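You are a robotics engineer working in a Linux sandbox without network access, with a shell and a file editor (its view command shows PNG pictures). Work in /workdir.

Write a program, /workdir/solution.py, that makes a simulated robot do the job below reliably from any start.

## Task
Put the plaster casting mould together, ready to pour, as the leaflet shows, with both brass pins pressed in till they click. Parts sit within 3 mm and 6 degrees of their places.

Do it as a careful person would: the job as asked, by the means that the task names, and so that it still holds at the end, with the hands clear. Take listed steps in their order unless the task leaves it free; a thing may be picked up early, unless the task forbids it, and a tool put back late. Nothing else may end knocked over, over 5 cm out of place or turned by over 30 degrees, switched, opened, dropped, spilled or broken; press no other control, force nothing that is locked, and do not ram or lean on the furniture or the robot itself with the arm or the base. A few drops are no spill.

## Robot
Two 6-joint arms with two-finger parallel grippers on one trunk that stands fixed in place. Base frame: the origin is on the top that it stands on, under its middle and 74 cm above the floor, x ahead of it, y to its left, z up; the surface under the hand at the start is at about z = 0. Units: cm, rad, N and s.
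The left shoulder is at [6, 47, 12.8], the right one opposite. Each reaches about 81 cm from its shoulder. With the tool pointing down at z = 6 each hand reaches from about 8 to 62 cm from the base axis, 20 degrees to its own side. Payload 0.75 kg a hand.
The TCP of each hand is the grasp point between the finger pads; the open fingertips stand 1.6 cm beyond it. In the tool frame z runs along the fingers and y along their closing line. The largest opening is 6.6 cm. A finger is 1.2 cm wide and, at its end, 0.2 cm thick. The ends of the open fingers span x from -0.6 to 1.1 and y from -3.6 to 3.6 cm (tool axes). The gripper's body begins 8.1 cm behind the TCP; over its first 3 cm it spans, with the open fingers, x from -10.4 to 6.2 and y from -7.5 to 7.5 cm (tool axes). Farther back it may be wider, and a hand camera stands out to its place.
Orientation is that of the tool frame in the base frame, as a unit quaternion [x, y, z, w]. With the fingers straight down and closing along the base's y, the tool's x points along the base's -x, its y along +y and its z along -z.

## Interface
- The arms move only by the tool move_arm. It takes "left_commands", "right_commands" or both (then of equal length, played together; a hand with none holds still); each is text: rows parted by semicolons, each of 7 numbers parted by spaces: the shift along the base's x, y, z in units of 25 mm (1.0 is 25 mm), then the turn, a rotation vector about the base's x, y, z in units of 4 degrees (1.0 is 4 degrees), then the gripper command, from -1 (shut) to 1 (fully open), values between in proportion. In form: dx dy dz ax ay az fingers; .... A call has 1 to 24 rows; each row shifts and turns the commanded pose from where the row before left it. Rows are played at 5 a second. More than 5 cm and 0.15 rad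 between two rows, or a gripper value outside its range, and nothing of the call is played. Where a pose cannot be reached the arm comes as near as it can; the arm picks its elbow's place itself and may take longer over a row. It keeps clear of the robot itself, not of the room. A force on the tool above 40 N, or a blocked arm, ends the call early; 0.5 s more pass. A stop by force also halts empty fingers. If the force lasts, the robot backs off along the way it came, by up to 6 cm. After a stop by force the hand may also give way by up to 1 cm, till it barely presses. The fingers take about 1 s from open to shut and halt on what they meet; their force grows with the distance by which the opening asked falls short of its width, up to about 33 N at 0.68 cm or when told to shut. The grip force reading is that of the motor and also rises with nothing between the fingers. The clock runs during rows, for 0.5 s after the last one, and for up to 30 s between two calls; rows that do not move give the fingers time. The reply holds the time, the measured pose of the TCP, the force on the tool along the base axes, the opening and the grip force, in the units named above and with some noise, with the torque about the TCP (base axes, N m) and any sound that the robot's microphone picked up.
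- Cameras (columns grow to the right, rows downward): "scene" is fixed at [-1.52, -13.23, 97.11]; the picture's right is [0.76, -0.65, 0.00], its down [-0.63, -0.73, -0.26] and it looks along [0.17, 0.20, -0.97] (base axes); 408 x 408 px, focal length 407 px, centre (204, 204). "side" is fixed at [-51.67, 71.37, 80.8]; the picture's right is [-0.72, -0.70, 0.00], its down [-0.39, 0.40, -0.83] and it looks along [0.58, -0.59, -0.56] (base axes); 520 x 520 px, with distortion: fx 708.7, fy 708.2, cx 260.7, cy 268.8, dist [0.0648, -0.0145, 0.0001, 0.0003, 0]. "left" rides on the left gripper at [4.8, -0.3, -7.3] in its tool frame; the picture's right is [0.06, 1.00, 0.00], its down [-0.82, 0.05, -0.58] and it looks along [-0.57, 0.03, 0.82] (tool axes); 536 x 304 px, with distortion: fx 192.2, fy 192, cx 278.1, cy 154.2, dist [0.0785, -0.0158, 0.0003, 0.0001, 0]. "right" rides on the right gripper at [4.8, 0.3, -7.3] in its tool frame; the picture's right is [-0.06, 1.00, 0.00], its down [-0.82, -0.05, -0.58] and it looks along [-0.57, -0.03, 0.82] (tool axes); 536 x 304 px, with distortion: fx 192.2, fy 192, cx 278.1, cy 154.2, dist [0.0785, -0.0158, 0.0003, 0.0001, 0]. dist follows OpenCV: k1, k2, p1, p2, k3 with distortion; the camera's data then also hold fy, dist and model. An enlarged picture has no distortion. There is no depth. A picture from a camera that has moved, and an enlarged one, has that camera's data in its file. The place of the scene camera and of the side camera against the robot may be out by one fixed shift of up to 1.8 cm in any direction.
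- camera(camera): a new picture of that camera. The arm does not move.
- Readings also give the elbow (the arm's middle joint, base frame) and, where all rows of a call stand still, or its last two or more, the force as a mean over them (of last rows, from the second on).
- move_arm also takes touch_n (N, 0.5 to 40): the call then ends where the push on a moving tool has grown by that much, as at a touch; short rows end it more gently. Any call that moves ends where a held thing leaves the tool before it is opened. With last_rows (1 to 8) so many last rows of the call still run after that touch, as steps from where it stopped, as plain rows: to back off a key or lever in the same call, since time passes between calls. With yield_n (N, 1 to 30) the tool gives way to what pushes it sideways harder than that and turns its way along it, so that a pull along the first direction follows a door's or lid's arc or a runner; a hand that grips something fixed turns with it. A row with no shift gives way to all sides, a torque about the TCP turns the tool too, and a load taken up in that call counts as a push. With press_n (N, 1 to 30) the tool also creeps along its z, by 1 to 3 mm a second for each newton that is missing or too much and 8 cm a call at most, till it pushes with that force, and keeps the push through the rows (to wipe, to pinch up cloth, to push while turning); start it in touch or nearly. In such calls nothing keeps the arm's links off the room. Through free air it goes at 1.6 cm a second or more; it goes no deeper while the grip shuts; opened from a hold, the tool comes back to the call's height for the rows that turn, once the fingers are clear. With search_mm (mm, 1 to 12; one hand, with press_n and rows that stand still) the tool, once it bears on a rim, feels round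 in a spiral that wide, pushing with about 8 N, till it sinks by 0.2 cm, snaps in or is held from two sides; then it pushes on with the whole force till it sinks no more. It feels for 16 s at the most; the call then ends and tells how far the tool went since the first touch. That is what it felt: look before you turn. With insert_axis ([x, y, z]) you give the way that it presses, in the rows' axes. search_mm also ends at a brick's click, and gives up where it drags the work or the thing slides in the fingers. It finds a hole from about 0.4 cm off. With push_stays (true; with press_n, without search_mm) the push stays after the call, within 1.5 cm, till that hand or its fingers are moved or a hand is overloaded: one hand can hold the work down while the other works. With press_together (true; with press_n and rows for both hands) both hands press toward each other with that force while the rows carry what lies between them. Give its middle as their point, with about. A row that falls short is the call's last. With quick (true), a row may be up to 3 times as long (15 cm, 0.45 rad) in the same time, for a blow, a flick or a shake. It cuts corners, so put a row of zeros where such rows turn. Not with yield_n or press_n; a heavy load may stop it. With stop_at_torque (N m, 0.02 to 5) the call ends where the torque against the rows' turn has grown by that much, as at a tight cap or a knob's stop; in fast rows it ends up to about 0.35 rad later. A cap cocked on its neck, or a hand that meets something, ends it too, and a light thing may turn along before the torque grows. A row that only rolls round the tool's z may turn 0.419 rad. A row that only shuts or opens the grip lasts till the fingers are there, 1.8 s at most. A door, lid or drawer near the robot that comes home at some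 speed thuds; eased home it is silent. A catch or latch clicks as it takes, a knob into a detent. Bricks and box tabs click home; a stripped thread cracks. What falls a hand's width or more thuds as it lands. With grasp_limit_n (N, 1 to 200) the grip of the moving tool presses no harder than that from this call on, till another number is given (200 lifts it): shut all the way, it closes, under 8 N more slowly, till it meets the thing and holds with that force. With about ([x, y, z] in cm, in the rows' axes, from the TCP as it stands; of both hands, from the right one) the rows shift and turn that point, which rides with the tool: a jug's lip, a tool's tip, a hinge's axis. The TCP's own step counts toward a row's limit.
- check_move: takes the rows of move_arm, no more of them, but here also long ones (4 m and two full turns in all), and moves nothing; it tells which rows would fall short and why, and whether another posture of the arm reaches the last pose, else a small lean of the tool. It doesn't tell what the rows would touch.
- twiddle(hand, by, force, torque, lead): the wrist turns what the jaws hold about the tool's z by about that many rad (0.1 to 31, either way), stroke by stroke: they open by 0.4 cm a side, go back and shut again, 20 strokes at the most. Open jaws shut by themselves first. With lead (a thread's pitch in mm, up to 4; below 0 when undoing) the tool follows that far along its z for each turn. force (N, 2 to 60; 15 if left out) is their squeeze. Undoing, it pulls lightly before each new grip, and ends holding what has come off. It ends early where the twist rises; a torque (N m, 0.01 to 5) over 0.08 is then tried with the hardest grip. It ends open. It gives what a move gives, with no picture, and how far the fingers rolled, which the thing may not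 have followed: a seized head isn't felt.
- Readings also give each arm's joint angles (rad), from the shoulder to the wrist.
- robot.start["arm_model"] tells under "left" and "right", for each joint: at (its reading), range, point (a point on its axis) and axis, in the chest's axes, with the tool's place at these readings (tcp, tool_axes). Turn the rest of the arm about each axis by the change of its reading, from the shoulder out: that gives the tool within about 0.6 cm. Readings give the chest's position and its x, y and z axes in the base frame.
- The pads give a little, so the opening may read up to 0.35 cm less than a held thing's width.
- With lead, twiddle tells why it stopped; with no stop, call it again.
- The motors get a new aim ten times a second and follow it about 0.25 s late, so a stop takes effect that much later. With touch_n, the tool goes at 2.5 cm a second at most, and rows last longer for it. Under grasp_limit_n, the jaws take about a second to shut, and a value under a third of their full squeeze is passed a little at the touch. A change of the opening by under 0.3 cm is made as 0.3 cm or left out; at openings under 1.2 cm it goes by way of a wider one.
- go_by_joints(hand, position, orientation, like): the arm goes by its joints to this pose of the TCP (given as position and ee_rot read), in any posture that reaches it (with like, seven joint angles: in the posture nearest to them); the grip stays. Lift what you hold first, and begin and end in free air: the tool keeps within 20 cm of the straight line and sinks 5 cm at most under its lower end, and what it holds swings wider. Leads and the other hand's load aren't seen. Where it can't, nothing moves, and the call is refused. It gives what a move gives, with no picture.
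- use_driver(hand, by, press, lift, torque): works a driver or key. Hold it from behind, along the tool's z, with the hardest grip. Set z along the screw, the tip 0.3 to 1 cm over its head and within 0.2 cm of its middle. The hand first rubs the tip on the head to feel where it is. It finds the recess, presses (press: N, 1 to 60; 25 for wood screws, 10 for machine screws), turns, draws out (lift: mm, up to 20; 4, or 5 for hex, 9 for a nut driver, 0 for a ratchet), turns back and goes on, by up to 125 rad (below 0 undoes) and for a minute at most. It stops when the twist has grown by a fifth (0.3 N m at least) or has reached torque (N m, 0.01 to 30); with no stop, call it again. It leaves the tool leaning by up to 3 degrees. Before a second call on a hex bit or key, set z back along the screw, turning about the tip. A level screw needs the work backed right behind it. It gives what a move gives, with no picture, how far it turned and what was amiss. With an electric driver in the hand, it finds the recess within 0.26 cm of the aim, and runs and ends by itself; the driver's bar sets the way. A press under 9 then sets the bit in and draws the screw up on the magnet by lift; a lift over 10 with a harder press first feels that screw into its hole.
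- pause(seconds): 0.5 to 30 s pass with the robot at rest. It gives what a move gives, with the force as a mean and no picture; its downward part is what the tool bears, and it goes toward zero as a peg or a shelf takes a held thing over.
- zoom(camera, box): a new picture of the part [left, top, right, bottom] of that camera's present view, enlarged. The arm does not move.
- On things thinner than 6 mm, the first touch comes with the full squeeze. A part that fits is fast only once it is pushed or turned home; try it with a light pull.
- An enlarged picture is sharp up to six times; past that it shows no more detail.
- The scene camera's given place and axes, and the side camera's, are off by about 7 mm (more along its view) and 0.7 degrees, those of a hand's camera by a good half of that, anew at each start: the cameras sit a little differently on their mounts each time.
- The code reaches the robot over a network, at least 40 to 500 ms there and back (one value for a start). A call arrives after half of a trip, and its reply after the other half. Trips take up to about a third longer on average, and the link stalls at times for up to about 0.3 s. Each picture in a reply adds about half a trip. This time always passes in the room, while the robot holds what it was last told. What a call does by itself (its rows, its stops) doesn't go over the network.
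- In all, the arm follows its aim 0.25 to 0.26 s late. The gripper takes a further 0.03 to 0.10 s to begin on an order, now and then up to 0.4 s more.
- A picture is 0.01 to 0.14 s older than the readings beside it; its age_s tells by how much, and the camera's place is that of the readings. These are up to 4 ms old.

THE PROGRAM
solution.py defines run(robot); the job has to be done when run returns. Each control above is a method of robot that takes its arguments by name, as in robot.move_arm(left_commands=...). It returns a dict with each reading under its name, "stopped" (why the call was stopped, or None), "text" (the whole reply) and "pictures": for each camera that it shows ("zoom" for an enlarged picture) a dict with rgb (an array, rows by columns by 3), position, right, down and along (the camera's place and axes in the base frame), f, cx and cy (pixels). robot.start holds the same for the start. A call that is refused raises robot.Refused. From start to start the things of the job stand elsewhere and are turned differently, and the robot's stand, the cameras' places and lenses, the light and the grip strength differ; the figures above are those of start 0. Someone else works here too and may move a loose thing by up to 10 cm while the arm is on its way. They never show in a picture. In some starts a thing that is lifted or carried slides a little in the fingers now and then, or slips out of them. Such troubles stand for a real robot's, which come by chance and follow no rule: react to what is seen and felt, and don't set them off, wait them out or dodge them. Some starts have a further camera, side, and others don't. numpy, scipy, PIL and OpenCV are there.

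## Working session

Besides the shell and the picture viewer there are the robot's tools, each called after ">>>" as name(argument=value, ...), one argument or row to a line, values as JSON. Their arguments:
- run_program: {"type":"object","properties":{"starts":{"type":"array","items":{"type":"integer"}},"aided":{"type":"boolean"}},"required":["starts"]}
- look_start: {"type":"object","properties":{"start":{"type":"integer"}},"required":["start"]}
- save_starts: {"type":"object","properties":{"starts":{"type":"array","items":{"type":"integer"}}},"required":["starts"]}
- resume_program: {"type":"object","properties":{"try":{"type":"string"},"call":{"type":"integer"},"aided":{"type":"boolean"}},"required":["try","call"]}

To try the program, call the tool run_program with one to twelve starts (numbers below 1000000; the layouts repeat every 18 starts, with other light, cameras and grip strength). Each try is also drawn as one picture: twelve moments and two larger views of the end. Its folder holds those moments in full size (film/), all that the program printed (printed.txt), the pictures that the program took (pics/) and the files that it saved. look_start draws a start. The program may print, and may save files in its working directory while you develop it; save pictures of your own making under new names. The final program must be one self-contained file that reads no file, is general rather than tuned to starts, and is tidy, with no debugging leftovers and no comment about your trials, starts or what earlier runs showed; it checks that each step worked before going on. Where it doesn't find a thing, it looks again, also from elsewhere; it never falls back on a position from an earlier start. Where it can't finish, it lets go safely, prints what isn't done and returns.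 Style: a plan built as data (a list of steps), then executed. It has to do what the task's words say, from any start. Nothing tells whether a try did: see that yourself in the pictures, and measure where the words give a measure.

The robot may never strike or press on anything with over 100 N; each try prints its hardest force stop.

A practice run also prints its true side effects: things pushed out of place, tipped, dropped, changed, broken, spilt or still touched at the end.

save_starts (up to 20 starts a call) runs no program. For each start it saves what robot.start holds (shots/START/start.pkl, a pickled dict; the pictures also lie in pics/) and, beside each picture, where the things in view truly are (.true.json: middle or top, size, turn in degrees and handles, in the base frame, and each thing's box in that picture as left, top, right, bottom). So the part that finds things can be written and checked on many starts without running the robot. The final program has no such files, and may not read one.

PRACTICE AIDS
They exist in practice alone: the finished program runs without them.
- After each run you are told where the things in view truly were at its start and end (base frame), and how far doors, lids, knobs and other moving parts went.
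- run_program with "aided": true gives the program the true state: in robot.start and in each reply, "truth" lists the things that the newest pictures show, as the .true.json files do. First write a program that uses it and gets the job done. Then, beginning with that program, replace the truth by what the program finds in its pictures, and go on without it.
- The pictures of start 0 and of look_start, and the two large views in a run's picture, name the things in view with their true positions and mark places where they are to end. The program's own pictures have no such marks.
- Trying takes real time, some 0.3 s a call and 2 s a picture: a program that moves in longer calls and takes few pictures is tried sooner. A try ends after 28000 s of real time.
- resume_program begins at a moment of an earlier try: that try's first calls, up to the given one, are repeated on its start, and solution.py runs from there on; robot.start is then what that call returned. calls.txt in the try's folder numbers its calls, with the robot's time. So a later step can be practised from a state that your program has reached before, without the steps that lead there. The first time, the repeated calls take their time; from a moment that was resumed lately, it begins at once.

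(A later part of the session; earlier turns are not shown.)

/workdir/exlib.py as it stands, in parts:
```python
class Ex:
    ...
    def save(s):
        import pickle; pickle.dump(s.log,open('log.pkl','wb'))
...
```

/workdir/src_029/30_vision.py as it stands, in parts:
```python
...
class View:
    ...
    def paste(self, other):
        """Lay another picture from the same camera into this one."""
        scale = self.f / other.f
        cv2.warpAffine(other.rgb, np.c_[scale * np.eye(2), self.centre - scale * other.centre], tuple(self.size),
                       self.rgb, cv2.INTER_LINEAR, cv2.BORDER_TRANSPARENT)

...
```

View /workdir/w/a.png

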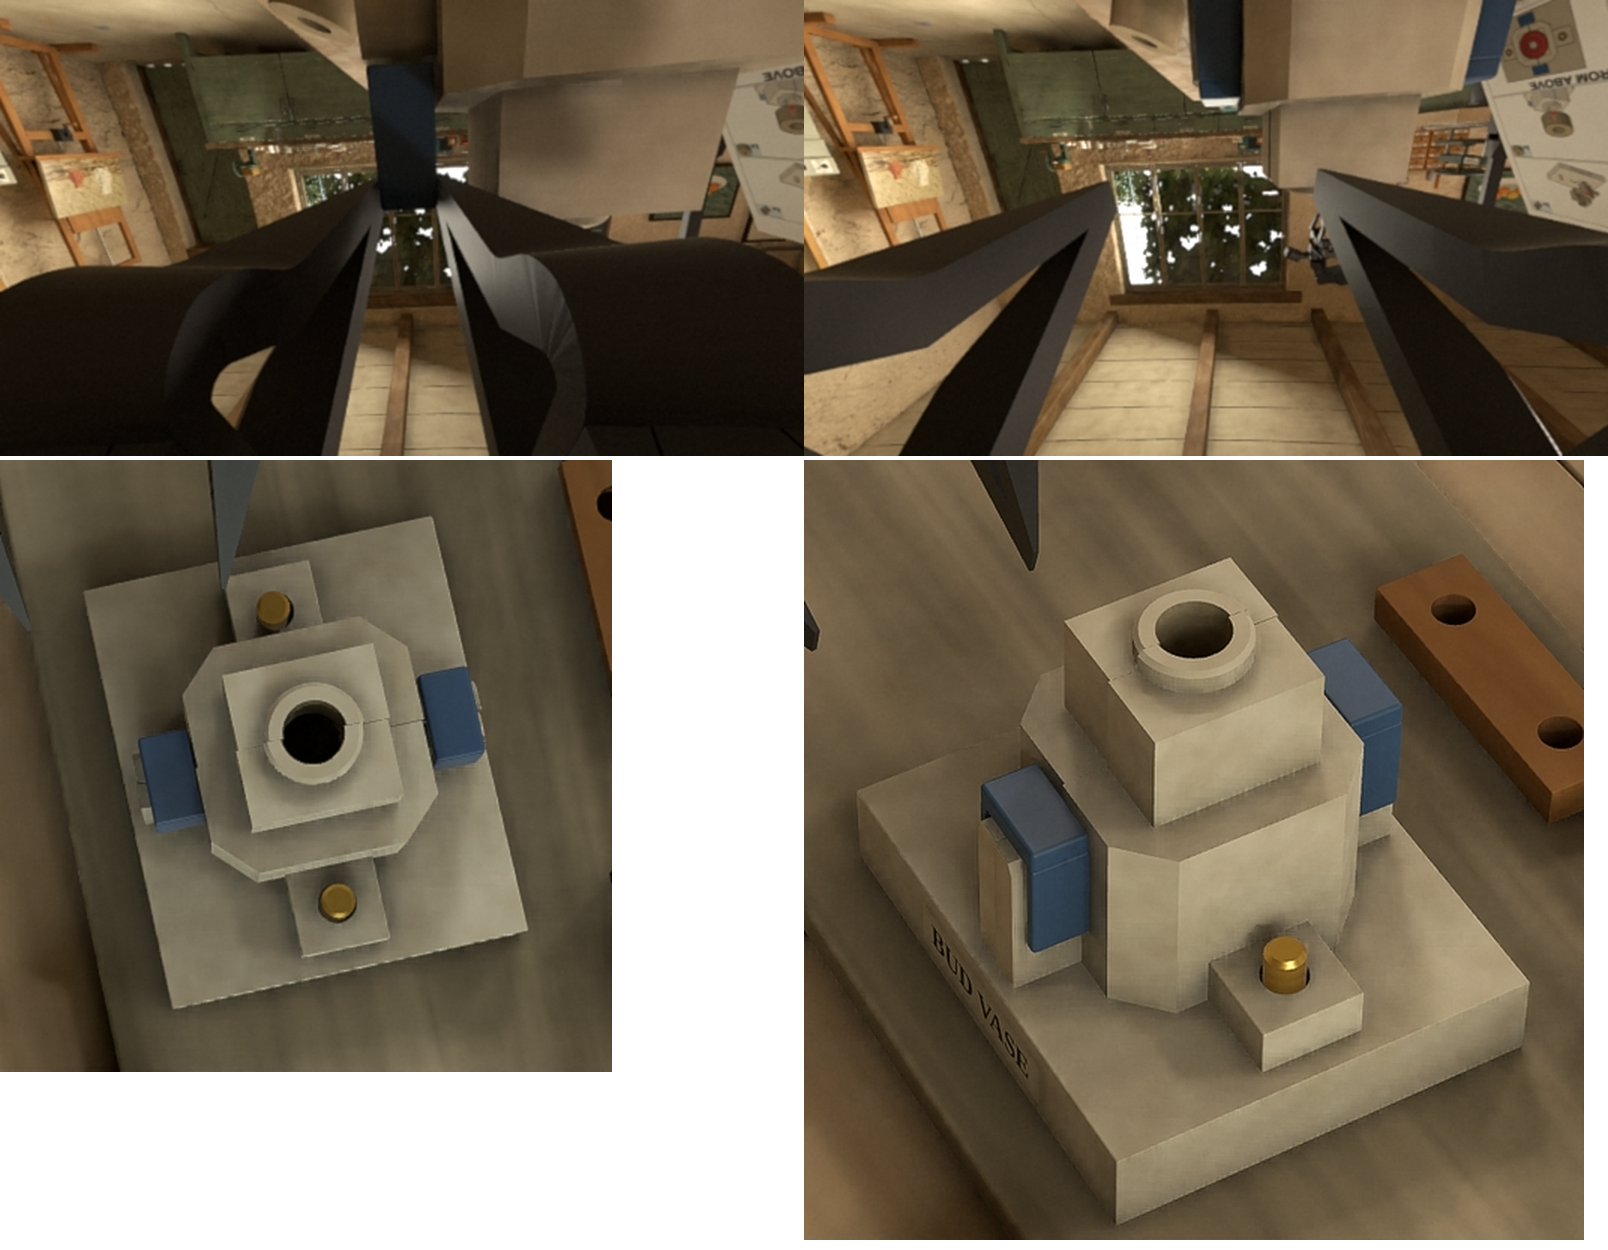

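```bash
cd /workdir; ls -d runs/02[0-8]* | sed 's/_start.*//' | uniq -c; grep -l TRUE runs/02*/log.txt | sed 's/_start.*//' | uniq -c; grep -h "SITS" runs/02[4-8]*/log.txt | grep -E "funnel|collar" | cut -c1-150 | tail -70
```

```text
     12 runs/020
     12 runs/021
     12 runs/022
     12 runs/023
     12 runs/024
     12 runs/025
     12 runs/026
     12 runs/027
      1 runs/028
     12 runs/020
     12 runs/021
     12 runs/022
     12 runs/023
     10 runs/024
     12 runs/025
     12 runs/026
     12 runs/027
      1 runs/028
1271 2219.9     SITS funnel [-0.6  0.3  0.6] 0.8deg TRUE [ 0.  1. -0.] t0 footerr [-5. -4. -1.]
 817 1303.8     SITS collar [-0.6 -0.7  0.1] 0.2deg TRUE [ 0. -1. -0.] t0 footerr [-5. -3. -0.]
 873 1388.4     SITS funnel [ 1.6 -0.4  1.2] 0.9deg TRUE [ 2. -0. -0.] t0 footerr [-5. -4. -0.]
 706 1227.6     SITS collar [ 1.3  0.7 -0.1] 0.1deg TRUE [ 2. -0. -0.] t0 footerr [ 3. -0. -1.]
 770 1322.3     SITS funnel [-0.3  0.3  0.7] 0.5deg TRUE [-0. -2. -0.] t0 footerr [ 2. -1. -1.]
 612  962.9     SITS collar [0.1 0.8 0. ] 0.0deg TRUE [-0.  0. -0.] t0 footerr [ 4. -1. -0.]
 787 1535.9     SITS funnel [ 0.7 -0.6  0.8] 0.3deg TRUE [ 1. -1. -0.] t0 footerr [ 4. -0. -1.]
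 741 1326.2     SITS collar [ 0.8 -1.1  0. ] 0.1deg TRUE [ 2. -2. -1.] t0 footerr [-9.  0. -1.]
 789 1389.9     SITS funnel [ 1.8 -0.1  0.9] 1.0deg TRUE [ 1. -1. -0.] t0 footerr [-9.  1. -1.]
 695 1087.8     SITS collar [-0.3  0.2  0. ] 0.1deg TRUE [ 0. -0. -1.] t0 footerr [-4.  0.  0.]
 749 1167.8     SITS funnel [-0.   0.3  0.6] 0.2deg TRUE [ 0. -0. -0.] t0 footerr [-4.  0.  0.]
 899 1515.0     SITS collar [-0.9 -0.4 -0.2] 0.1deg TRUE [-2.  1. -0.] t0 footerr [-2.  1. -0.]
1074 1801.5     SITS funnel [0.3 1.1 0.5] 1.1deg TRUE [-0.  1. -0.] t0 footerr [ 0. -1. -1.]
 707 1321.2     SITS collar [ 1.1 -0.3 -0. ] 0.1deg TRUE [ 1.  0. -1.] t0 footerr [-3. -3.  0.]
 767 1414.6     SITS funnel [ 2.2 -0.5  0.6] 0.5deg TRUE [ 2.  0. -0.] t0 footerr [-3. -3.  0.]
 824 1503.3     SITS funnel [ 1.5 -1.9  0.2] 0.7deg TRUE [ 1. -2. -0.] t0 footerr [-3. -3.  0.]
 580 1127.8     SITS collar [0.7 0.1 0.1] 0.1deg TRUE [ 1. -0. -1.] t0 footerr [5. 1. 0.]
 627 1203.3     SITS funnel [-0.3  1.   1.1] 0.4deg TRUE [-1.  0. -0.] t0 footerr [ 5.  1. -0.]
 678 1165.1     SITS collar [-0.5  0.6 -0.1] 0.0deg TRUE [-0. -0. -1.] t0 footerr [-1. -1.  0.]
 749 1288.1     SITS funnel [ 0.4 -0.4  0.9] 0.3deg TRUE [ 1. -2. -0.] t0 footerr [-1. -1.  0.]
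 509  851.8     SITS collar [0.4 0.7 0.1] 0.1deg TRUE [ 0.  1. -1.] t0 footerr [1. 1. 0.]
 566  934.3     SITS funnel [ 1.4 -0.9  0.8] 0.5deg TRUE [ 2. -1. -0.] t0 footerr [1. 2. 0.]
 730 1405.5     SITS collar [ 0.4 -0.4  0. ] 0.1deg TRUE [ 1. -1. -1.] t0 footerr [ 4. -1. -0.]
 778 1477.6     SITS funnel [-0.5 -1.1  0.9] 0.2deg TRUE [ 0. -3. -0.] t0 footerr [ 4. -1. -0.]
 620 1121.9     SITS collar [ 0.4 -0.2  0.1] 0.2deg TRUE [ 1. -0. -0.] t0 footerr [ 3. -1.  0.]
 665 1185.1     SITS funnel [0.1 1.5 0.9] 0.9deg TRUE [ 1.  2. -0.] t0 footerr [ 3. -1.  0.]
 499  858.3     SITS collar [ 0.8 -0.2 -0. ] 0.5deg TRUE [ 1. -0. -1.] t0 footerr [ 3. -2.  0.]
 546  923.4     SITS funnel [-0.9  0.9  0.8] 0.4deg TRUE [-1.  1. -0.] t0 footerr [ 3. -2.  0.]
 649 1183.1     SITS collar [ 0.1  0.  -0. ] 0.1deg TRUE [ 1.  0. -0.] t0 footerr [-1. -0. -0.]
 697 1252.6     SITS funnel [1.4 0.8 0.9] 0.2deg TRUE [ 2.  1. -0.] t0 footerr [-1. -0. -0.]
 549  894.9     SITS collar [ 0.1  0.  -0.5] 0.0deg TRUE [ 0. -0. -1.] t0 footerr [-5.  2.  0.]
 603  967.7     SITS funnel [0.6 0.8 0.6] 1.1deg TRUE [ 0.  1. -0.] t0 footerr [-5.  2.  0.]
 734 1383.3     SITS collar [-1.7 -0.6 -0.1] 0.1deg TRUE [-2.  0. -1.] t0 footerr [ 4.  1. -0.]
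 876 1615.0     SITS funnel [-0.9  0.2  0.1] 0.5deg TRUE [-1.  1. -0.] t0 footerr [ 4.  0. -0.]
 698 1347.8     SITS collar [2.3 1.8 0.2] 0.2deg TRUE [ 2.  2. -1.] t0 footerr [-5. -4. -0.]
 757 1455.3     SITS collar [1.8 0.  0.1] 0.2deg TRUE [ 2.  1. -1.] t0 footerr [-6. -4. -0.]
 811 1544.3     SITS funnel [ 3.  -0.1  0.7] 0.5deg TRUE [ 3.  0. -0.] t0 footerr [-6. -4. -0.]
 880 1664.2     SITS funnel [1.2 1.  0.9] 0.4deg TRUE [ 1.  2. -0.] t0 footerr [-6. -4. -0.]
 567  925.8     SITS collar [-0.5  0.3  0. ] 0.1deg TRUE [-1.  0. -0.] t0 footerr [ 4. -3. -0.]
 656 1047.2     SITS funnel [-2.5  0.7  0.9] 0.5deg TRUE [-2.  1. -0.] t0 footerr [ 4. -3. -0.]
 711 1121.6     SITS funnel [-0.7  1.1  0.9] 0.6deg TRUE [ 0.  1. -0.] t0 footerr [ 4. -3. -0.]
 768 1457.8     SITS collar [0.  0.  0.3] 0.4deg TRUE [-1.  1. -0.] t0 footerr [-5. -5. -0.]
 827 1563.1     SITS funnel [ 1.9 -0.1  0.8] 0.5deg TRUE [ 1.  0. -0.] t0 footerr [-5. -6. -0.]
 902 1689.3     SITS funnel [ 1.3 -1.4  0.7] 0.4deg TRUE [ 1. -1. -0.] t0 footerr [-5. -5. -0.]
 607 1088.3     SITS collar [-0.5 -0.1  0.1] 0.3deg TRUE [ 0.  1. -1.] t0 footerr [-6. -3. -0.]
 676 1197.6     SITS funnel [1.  0.2 0.9] 0.5deg TRUE [ 1.  1. -0.] t0 footerr [-6. -3. -0.]
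1027 1989.7     SITS collar [ 0.3  0.5 -0.3] 0.1deg TRUE [-0.  1. -0.] t0 footerr [ 2. -1. -0.]
1078 2065.7     SITS funnel [-1.1 -0.2  0.2] 0.7deg TRUE [-2. -1. -0.] t0 footerr [ 2. -1. -1.]
 590  996.8     SITS collar [ 0.7  0.1 -0.2] 0.1deg TRUE [ 1. -1. -1.] t0 footerr [ 3. -1. -0.]
 647 1086.8     SITS funnel [1.3 1.5 0.4] 0.7deg TRUE [ 1.  0. -0.] t0 footerr [ 3. -1. -0.]
 682 1093.3     SITS collar [ 0.2 -0.7 -0.4] 0.1deg TRUE [ 1. -1. -1.] t0 footerr [-8.  0.  0.]
 749 1177.5     SITS funnel [-0.3 -1.1  0.3] 0.7deg TRUE [ 0. -1. -0.] t0 footerr [-8.  0.  0.]
 573 1093.7     SITS collar [-0.   0.4 -0.1] 0.1deg TRUE [-0.  1. -0.] t0 footerr [-4. -0.  0.]
 628 1193.4     SITS funnel [ 0.5 -0.   0.7] 0.5deg TRUE [ 0. -0. -0.] t0 footerr [-4. -0.  0.]
 658 1183.2     SITS collar [-0.3 -0.9 -0.2] 0.1deg TRUE [ 0. -0. -1.] t0 footerr [-0.  1.  0.]
 804 1403.2     SITS funnel [ 1.4 -0.4  0.8] 0.3deg TRUE [ 2. -0. -0.] t0 footerr [-0.  0. -0.]
 999 1869.4     SITS collar [-0.2 -1.1  0.1] 0.1deg TRUE [ 0. -1. -1.] t0 footerr [-3. -2. -0.]
1079 2017.6     SITS funnel [-1.   0.1  0.2] 0.1deg TRUE [-1.  0. -0.] t0 footerr [-4. -2. -0.]
 480  808.7     SITS collar [-0.2  0.  -0.2] 0.1deg TRUE [ 0. -1. -1.] t0 footerr [ 5.  1. -0.]
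 535  882.8     SITS funnel [-1.1 -0.3  0.4] 0.8deg TRUE [-1. -1. -0.] t0 footerr [ 5.  1. -0.]
 521 1094.3     SITS collar [-1.   0.1 -0. ] 0.1deg TRUE [-0. -0. -1.] t0 footerr [-2. -1.  0.]
 580 1226.6     SITS funnel [ 0.2 -0.8  0.8] 0.1deg TRUE [ 1. -1. -0.] t0 footerr [-2. -1.  0.]
 720 1321.6     SITS collar [0.9 1.3 0.4] 0.1deg TRUE [ 0.  1. -0.] t0 footerr [5. 0. 0.]
 853 1531.9     SITS funnel [2.5 1.2 0.5] 0.1deg TRUE [ 2.  1. -0.] t0 footerr [5. 0. 0.]
 915 1638.4     SITS funnel [0.5 2.2 0.7] 0.6deg TRUE [ 0.  3. -0.] t0 footerr [5. 1. 0.]
 563 1073.2     SITS collar [ 0.2 -1.   0.4] 0.1deg TRUE [ 0. -1. -0.] t0 footerr [-5. -4. -0.]
 654 1223.5     SITS funnel [ 1.2 -1.9  0.8] 0.6deg TRUE [ 2. -2. -0.] t0 footerr [-6. -4. -0.]
 723 1346.0     SITS funnel [-0.3 -1.4  0.8] 0.7deg TRUE [-1. -2. -0.] t0 footerr [-5. -4. -0.]
1232 4291.9     SITS collar [ 0.5  0.8 -0.3] 0.2deg TRUE [ 1.  0. -0.] t0 footerr [ 1. -1. -0.]
1327 4431.0     SITS funnel [-0.7  1.7  0.2] 0.7deg TRUE [-1.  0. -0.] t0 footerr [ 1. -1. -1.]
```

```bash
cd /workdir; python3 - <<'E'
from PIL import Image, ImageDraw
import glob
ps=sorted(glob.glob('runs/030_start313/pics/*.png'))[-24:]
W=Image.new('RGB',(6*300,4*300),'white')
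for i,p in enumerate(ps):
    a=Image.open(p).convert('RGB'); a.thumbnail((300,300))
    W.paste(a,((i%6)*300,(i//6)*300)); ImageDraw.Draw(W).text(((i%6)*300+3,(i//6)*300+3),p.split('/')[-1],fill='red')
W.save('w/a.png')
E
ls runs/030_start313/pics/*.png | tail -60 | xargs -n1 basename | tr '\n' ' '; cat src/20_parts.py
```

```text
471_right.png 475_right.png 490_right.png 495_right.png 496_zoom.png 497_zoom.png 501_right.png 510_right.png 556_right.png 557_zoom.png 558_zoom.png 564_right.png 567_right.png 575_right.png 578_right.png 579_zoom.png 580_zoom.png 584_right.png 586_right.png 610_right.png 611_zoom.png 612_zoom.png 618_left.png 620_left.png 635_left.png 637_left.png 638_zoom.png 639_zoom.png 644_left.png 650_left.png 671_left.png 672_zoom.png 673_zoom.png 678_right.png 680_right.png 692_right.png 697_right.png 698_zoom.png 699_zoom.png 704_right.png 707_right.png 736_right.png 737_zoom.png 738_zoom.png 743_right.png 746_right.png 757_right.png 761_right.png 762_zoom.png 763_zoom.png 767_right.png 771_right.png 803_right.png 804_zoom.png 805_zoom.png 808_scene.png 809_zoom.png 810_zoom.png 811_zoom.png 812_zoom.png 

# ------------------------------------------------------------------ the gripper

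TIP = np.array([0.33, 0.0, 1.6])
WIDEST = 6.6
BLADE = np.vstack([box((-0.17, 0.83), (0, 0.1), (1.6,)), box((-1.84, 1.91), (0.43, 2.19), (-3.5,))])
KNUCKLE = np.vstack([BLADE[4:], box((-2.9, 3.0), (0.5, 2.65), (-4.5, -5.6)), box((-2.2, 2.2), (0.5, 2.6), (-7,))])
SIDES = (1, -1)
FINGERS = [Shape([BLADE * (1, side, 1), KNUCKLE * (1, side, 1)]) for side in SIDES]
BLADES = [Shape([BLADE * (1, side, 1)], step=0.2,
                hollow=lambda p: (p[:, 2] < -2.6) | ((p[:, 0] > 0.9) & (np.abs(p[:, 1]) < 0.4))) for side in SIDES]
PALM = Shape([box((-2.4, 2.4), (-7.5, 7.5), (-9.8, -7)), box((-3.5, 2.5), (-3.3, 3.3), (-23, -9.8)),
              box((-11.7, -3.5), (-2.6, 2.6), (-13.8, -9.2)), box((2.4, 6.3), (-1.3, 1.3), (-9, -7))], step=3)
LINK = Shape([box((-3, 3), (-3.8, 3.8), (-3, 32))], step=3)


def finger_points():
    """Points over the skin of one finger, at an opening of zero."""
    rows = []
    for k, share in enumerate(np.linspace(0, 1, 13)):
        low_in, low_out, high_in, high_out = BLADE[:4] + share * (BLADE[4:] - BLADE[:4])
        rows += [low_in, low_out, high_in, high_out] + [(low_out + high_out) / 2, (low_in + high_in) / 2] * (k % 3 == 0)
    return np.vstack([rows, grid((-2.9, 0, 3.0), (0.5, 2.65), (-4.5, -5.6))])


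FINGER_POINTS = finger_points()
TIP_LEEWAY = np.tile(np.clip(0.2 * (FINGER_POINTS[:, 2:] - 0.6), 0, 0.2) * Z, (2, 1))
PALM_BALLS = np.array([(x, y, -8.4, 1.6) for x in (-1.1, 1.1) for y in (-6.2, -3.1, 0, 3.1, 6.2)] + [
    (5.1, 0, -8, 1.4), (-9.2, -0.8, -11.4, 2.6), (-9.2, 0.8, -11.4, 2.6), (-5.3, 0, -12, 2.4),
    (0, 0, -12, 3.2), (0, 0, -16, 3.4), (0, 0, -20, 4.2)])


# ------------------------------------------------------------------ the things of the job

@dataclass
class Grasp:
    """The tool's pose in the part's frame, the width between the pads, and how much worse than the best it is."""
    pose: np.ndarray
    width: float
    cost: float

    @property
    def opening(self):
        return min(self.width + (1.2 if self.width > 4 else 0.9), WIDEST)


@dataclass(eq=False)
class Kind:
    name: str
    shape: Shape
    detail: float               # pixels to the centimetre that a search needs
    rests: list                 # the ways it lies: its own direction that points down, and the headings that differ
    tint: tuple = None          # ranges of log(red / green) and log(green² / red / blue), against the foot's white
    tinted: Shape = None        # what has that tint, if not all of it
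    twins: tuple = (np.eye(4),)
    lookalikes: tuple = ()      # turns that leave its outline nearly the same, unless it is seen from one direction
    telling: tuple = (0, 1, 0)  # that direction
    is_round: bool = False
    grasps: list = field(default_factory=list)
    feel_down: float = 0.0      # how much deeper than a grasp says the fingertips feel for the table
    steady: int = 1             # how many of the ways it lies are fit for setting it down

    def __post_init__(self):
        self.tinted, self.tint_weight = self.tinted or self.shape, 1.0 if self.tint else 0.0

    @property
    def tilt(self):
        """How far from level it may be found: only the parts to be picked up lie about anyhow."""
        return 0.1 if self.grasps else 0.012


def pinches(spot, closing, width, leans, depth, cost=0.0, ahead=-Z):
    """Grasps that shut on a spot, the fingers pointing along `ahead` turned about the closing line."""
    grasps = []
    for lean, side in itertools.product(leans, SIDES):
        along = turn(closing * lean * DEG)[:3, :3] @ ahead
        rot = np.c_[np.cross(side * closing, along), side * closing, along]
        beyond = depth(lean * DEG) if callable(depth) else depth
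        grasps.append(Grasp(frame(rot, spot + beyond * along - rot @ TIP), width, cost + min(abs(lean) / 90, 1) ** 2))
    return grasps


def pin_depth(lean):
    """How far the fingertips can pass the axis of a lying pin and stay clear of the table."""
    return (0.48 - 0.5 * np.cos(lean)) / max(np.sin(lean), 0.2) if lean > 0.3 else 0.2


def half_shape():
    cavity = np.array([(1.8, 0), (2.5, 1.6), (2.6, 3.0), (2.0, 4.8), (1.1, 6.2), (1.1, 10.2)])
    arc = dict(sides=16, arc=(-np.pi / 2, np.pi / 2))
    body = prism([(0, -4), (2.6, -4), (4, -2.6), (4, 2.6), (2.6, 4), (0, 4)], (0, 6.2))
    neck = box((0, 2.6), (-2.6, 2.6), (6.2, 9.55))
    spigot = lathe([(1.7, 9.55), (1.7, 10.2)], **arc)
    lug = box((4, 7), (-1.6, 1.6), (0, 1.6))
    flange = np.vstack([box((0, 1.1), (4, 6.15), (0, 4.6)), box((0, 0.9), (4, 6.15), (5,))])
    lines = [(np.insert(cavity * (side, 1), 0, 0, axis=1), -X) for side in SIDES]
    lines += [(ring(1.1, 10.2, **arc), Z), (ring(0.7, 1.6, (PIN_SPACING, 0), sides=16), Z)]
    return Shape([body, neck, spigot, lug, flange, flange * (1, -1, 1)], lines, step=0.35,
                 hollow=lambda p: np.hypot(p[:, 0], p[:, 1]) < np.interp(p[:, 2], *cavity.T[::-1]) - 0.01)


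PIN_SPACING, FOOT_TOP, BOARD_TOP = 5.4, 2.8, 1.2
HALF_TURN = turn(Z * np.pi)
ALL_ROUND, HALF_ROUND, NO_HEADING = 2 * np.pi, np.pi, 0.0
SPIN = 15 * DEG                 # the step by which a round part is tried about its axis
HOLDERS = [box((-9, 1), (7.9, 11.1), (BOARD_TOP, 2.6)), box((6.3, 10.7), (6.3, 10.7), (BOARD_TOP, 3.8))]

FOOT = Kind("foot", Shape([box((-7.8, 7.8), (-6.6, 6.6), (0, FOOT_TOP))],
                          [(ring(0.64, FOOT_TOP, (side * PIN_SPACING, 0), sides=16), Z) for side in SIDES]
                          + [(ring(1.72, FOOT_TOP), Z)], step=0.4),
            3.0, [(-Z, HALF_ROUND)])

BOARD = Kind("board", Shape([box((-34, 34), (-13, 13), (0, BOARD_TOP)), *HOLDERS],
                            [(ring(0.66, 2.6, (x, 9.5), sides=12), Z) for x in (-7, -1)]
                            + [(ring(1.08, 3.8, (8.5, 8.5), sides=12), Z)], step=0.8),
             2.0, [(-Z, ALL_ROUND)], tint=((0.24, 0.55), (0.0, 0.25)), tinted=Shape(HOLDERS, step=5))

PAGE = shift(0, -9.65, 0.45) @ turn(X * 59.75 * DEG)
PRINT = [[(x, 0.6, 0), (x, 26.7, 0)] for x in (-6.72, 6.72)] + [
    [(9.4, 0.95, 0), (17.5, 0.95, 0), (17.5, 7.7, 0), (9.4, 7.7, 0), (9.4, 0.95, 0)]]
LEAFLET = Kind("leaflet", Shape([moved(PAGE, box((-21, 21), (-0.1, 29.9), (-0.1, 0)))],
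                                [(moved(PAGE, line), PAGE[:3, 2]) for line in PRINT], step=1.2),
               2.5, [(-Z, ALL_ROUND)])

PIN = Kind("pin", Shape([lathe([(0.45, 0), (0.6, 0.15), (0.6, 3.85), (0.45, 4)], sides=24)], step=0.15),
           8.0, [(X, HALF_ROUND), (-Z, NO_HEADING)], tint=((0.05, 0.55), (0.36, 1.2)),
           twins=(np.eye(4), turn(Y * np.pi, 2 * Z)), is_round=True, feel_down=0.25,
           grasps=pinches(2.9 * Z, Y, 1.2, (0, 10, 47, 54, 61, 70), pin_depth)
           + pinches(2.9 * Z, Y, 1.2, (20, 30, 39, 80), pin_depth, 2.0)
           + pinches(2 * Z, Y, 1.2, (60, 90), pin_depth, 1.0)
           + [grasp for side in SIDES
              for grasp in pinches(2 * Z + side * Y / 4, Z, 4.0, (0, 7.5), 0.15, 1.0, ahead=-X)])

HALF = Kind("half", half_shape(), 4.0,
            [(-Z, ALL_ROUND), (-X, ALL_ROUND), ((0.87, 0, 0.48), ALL_ROUND), ((0.6, 0.78, 0.15), ALL_ROUND),
             ((0.6, -0.78, 0.15), ALL_ROUND)],
            grasps=pinches(np.array([1.6, 0, 7.8]), Y, 5.2, range(-80, 81, 10), 0.7)
            + [grasp for side in SIDES for grasp in pinches(np.array([1.3, side * 1.85, 8.2]), X, 2.6,
                                                            side * np.array([0, -20, -40, -60, -90]), 0.6, 5.5)])

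CLAMP = Kind("clamp", Shape([box((-1.55, 1.55), (-0.9, 0.9), (3.25, 4))]
                            + [box((side * 1.55, side * 1.2), (-0.9, 0.9), (0, 3.25)) for side in SIDES], step=0.2),
             7.0, [(-Z, HALF_ROUND), (X, ALL_ROUND), (Y, ALL_ROUND), (Z, HALF_ROUND)],
             tint=((-0.55, -0.12), (-0.35, 0.05)), twins=(np.eye(4), HALF_TURN), steady=3,
             lookalikes=tuple(turn(Y * angle * DEG, 2 * Z) for angle in (90, 180, 270)),
             grasps=pinches(3.1 * Z, X, 3.1, (0, 15, 23, 30, 45, 60, 75, 90, -23, -45), 0.4)
             + pinches(np.array([0, 0.25, 3.4]), X, 3.1, (0, 19, 22, 25, 28, 32), 0.15, 0.7)
             + pinches(3.6 * Z, Y, 1.8, (0, 15, 30), 0.6, 0.5)
             + pinches(2 * Z, X, 3.1, (105, 120, 135, 150, 180), 0.4)
             + pinches(np.array([1.1, 0, 3.5]), Y, 1.8, range(45, 151, 15), 0.35, 0.5)
             + pinches(np.array([1.2, 0, 2]), Z, 4.0, range(-135, 136, 15), 0.45, 2.0, ahead=-X))

COLLAR = Kind("collar", Shape([lathe([(2.7, 0), (2.7, 3.2)])], [(ring(1.1, 3.2), Z), (ring(1.8, 0), -Z)]),
              5.0, [(-Z, NO_HEADING), (X, ALL_ROUND), (Z, NO_HEADING)], is_round=True, steady=2,
              lookalikes=(turn(X * np.pi, 1.6 * Z),), telling=(0, 0.5, 0.87),
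              grasps=pinches(1.7 * Z, Y, 5.4, (0, 15, 30, 45, 53, 60, 66, 72, 78), 0.7)
              + pinches(1.6 * Z, Y, 5.4, (90, 105, 120, 128, 135, 150), 0.7, 1.0))

FUNNEL = Kind("funnel", Shape([lathe([(0.9, 0), (0.9, 1.8)], sides=24), lathe([(1.4, 1.8), (2.72, 3.4), (2.75, 4.75)])],
                              [(ring(0.8, 2.2), Z)], mouth=(2.5, 4.75), step=0.2),
              5.0, [(-Z, NO_HEADING), ((0.88, 0, -0.47), ALL_ROUND), (X, ALL_ROUND), (Z, NO_HEADING)],
              tint=((0.55, 3.0), (-3.0, -0.25)), is_round=True, steady=2,
              grasps=pinches(4.0 * Z, Y, 5.45, (0, 15, 30, 45, 60), 0.6)
              + pinches(4.0 * Z, Y, 5.45, (75, 90, 120, 135), 0.5, 2.0))

SEATS = {PIN: [(-7, 9.5, 1.4, 0.9), (-1, 9.5, 1.4, 0.9)], FUNNEL: [(8.5, 8.5, 1.8, 1.3)]}
PARTS = (FUNNEL, HALF, COLLAR, CLAMP, PIN)
WANTED = {FOOT: 1, BOARD: 1, LEAFLET: 1, FUNNEL: 1, HALF: 2, COLLAR: 1, CLAMP: 2, PIN: 2}
```

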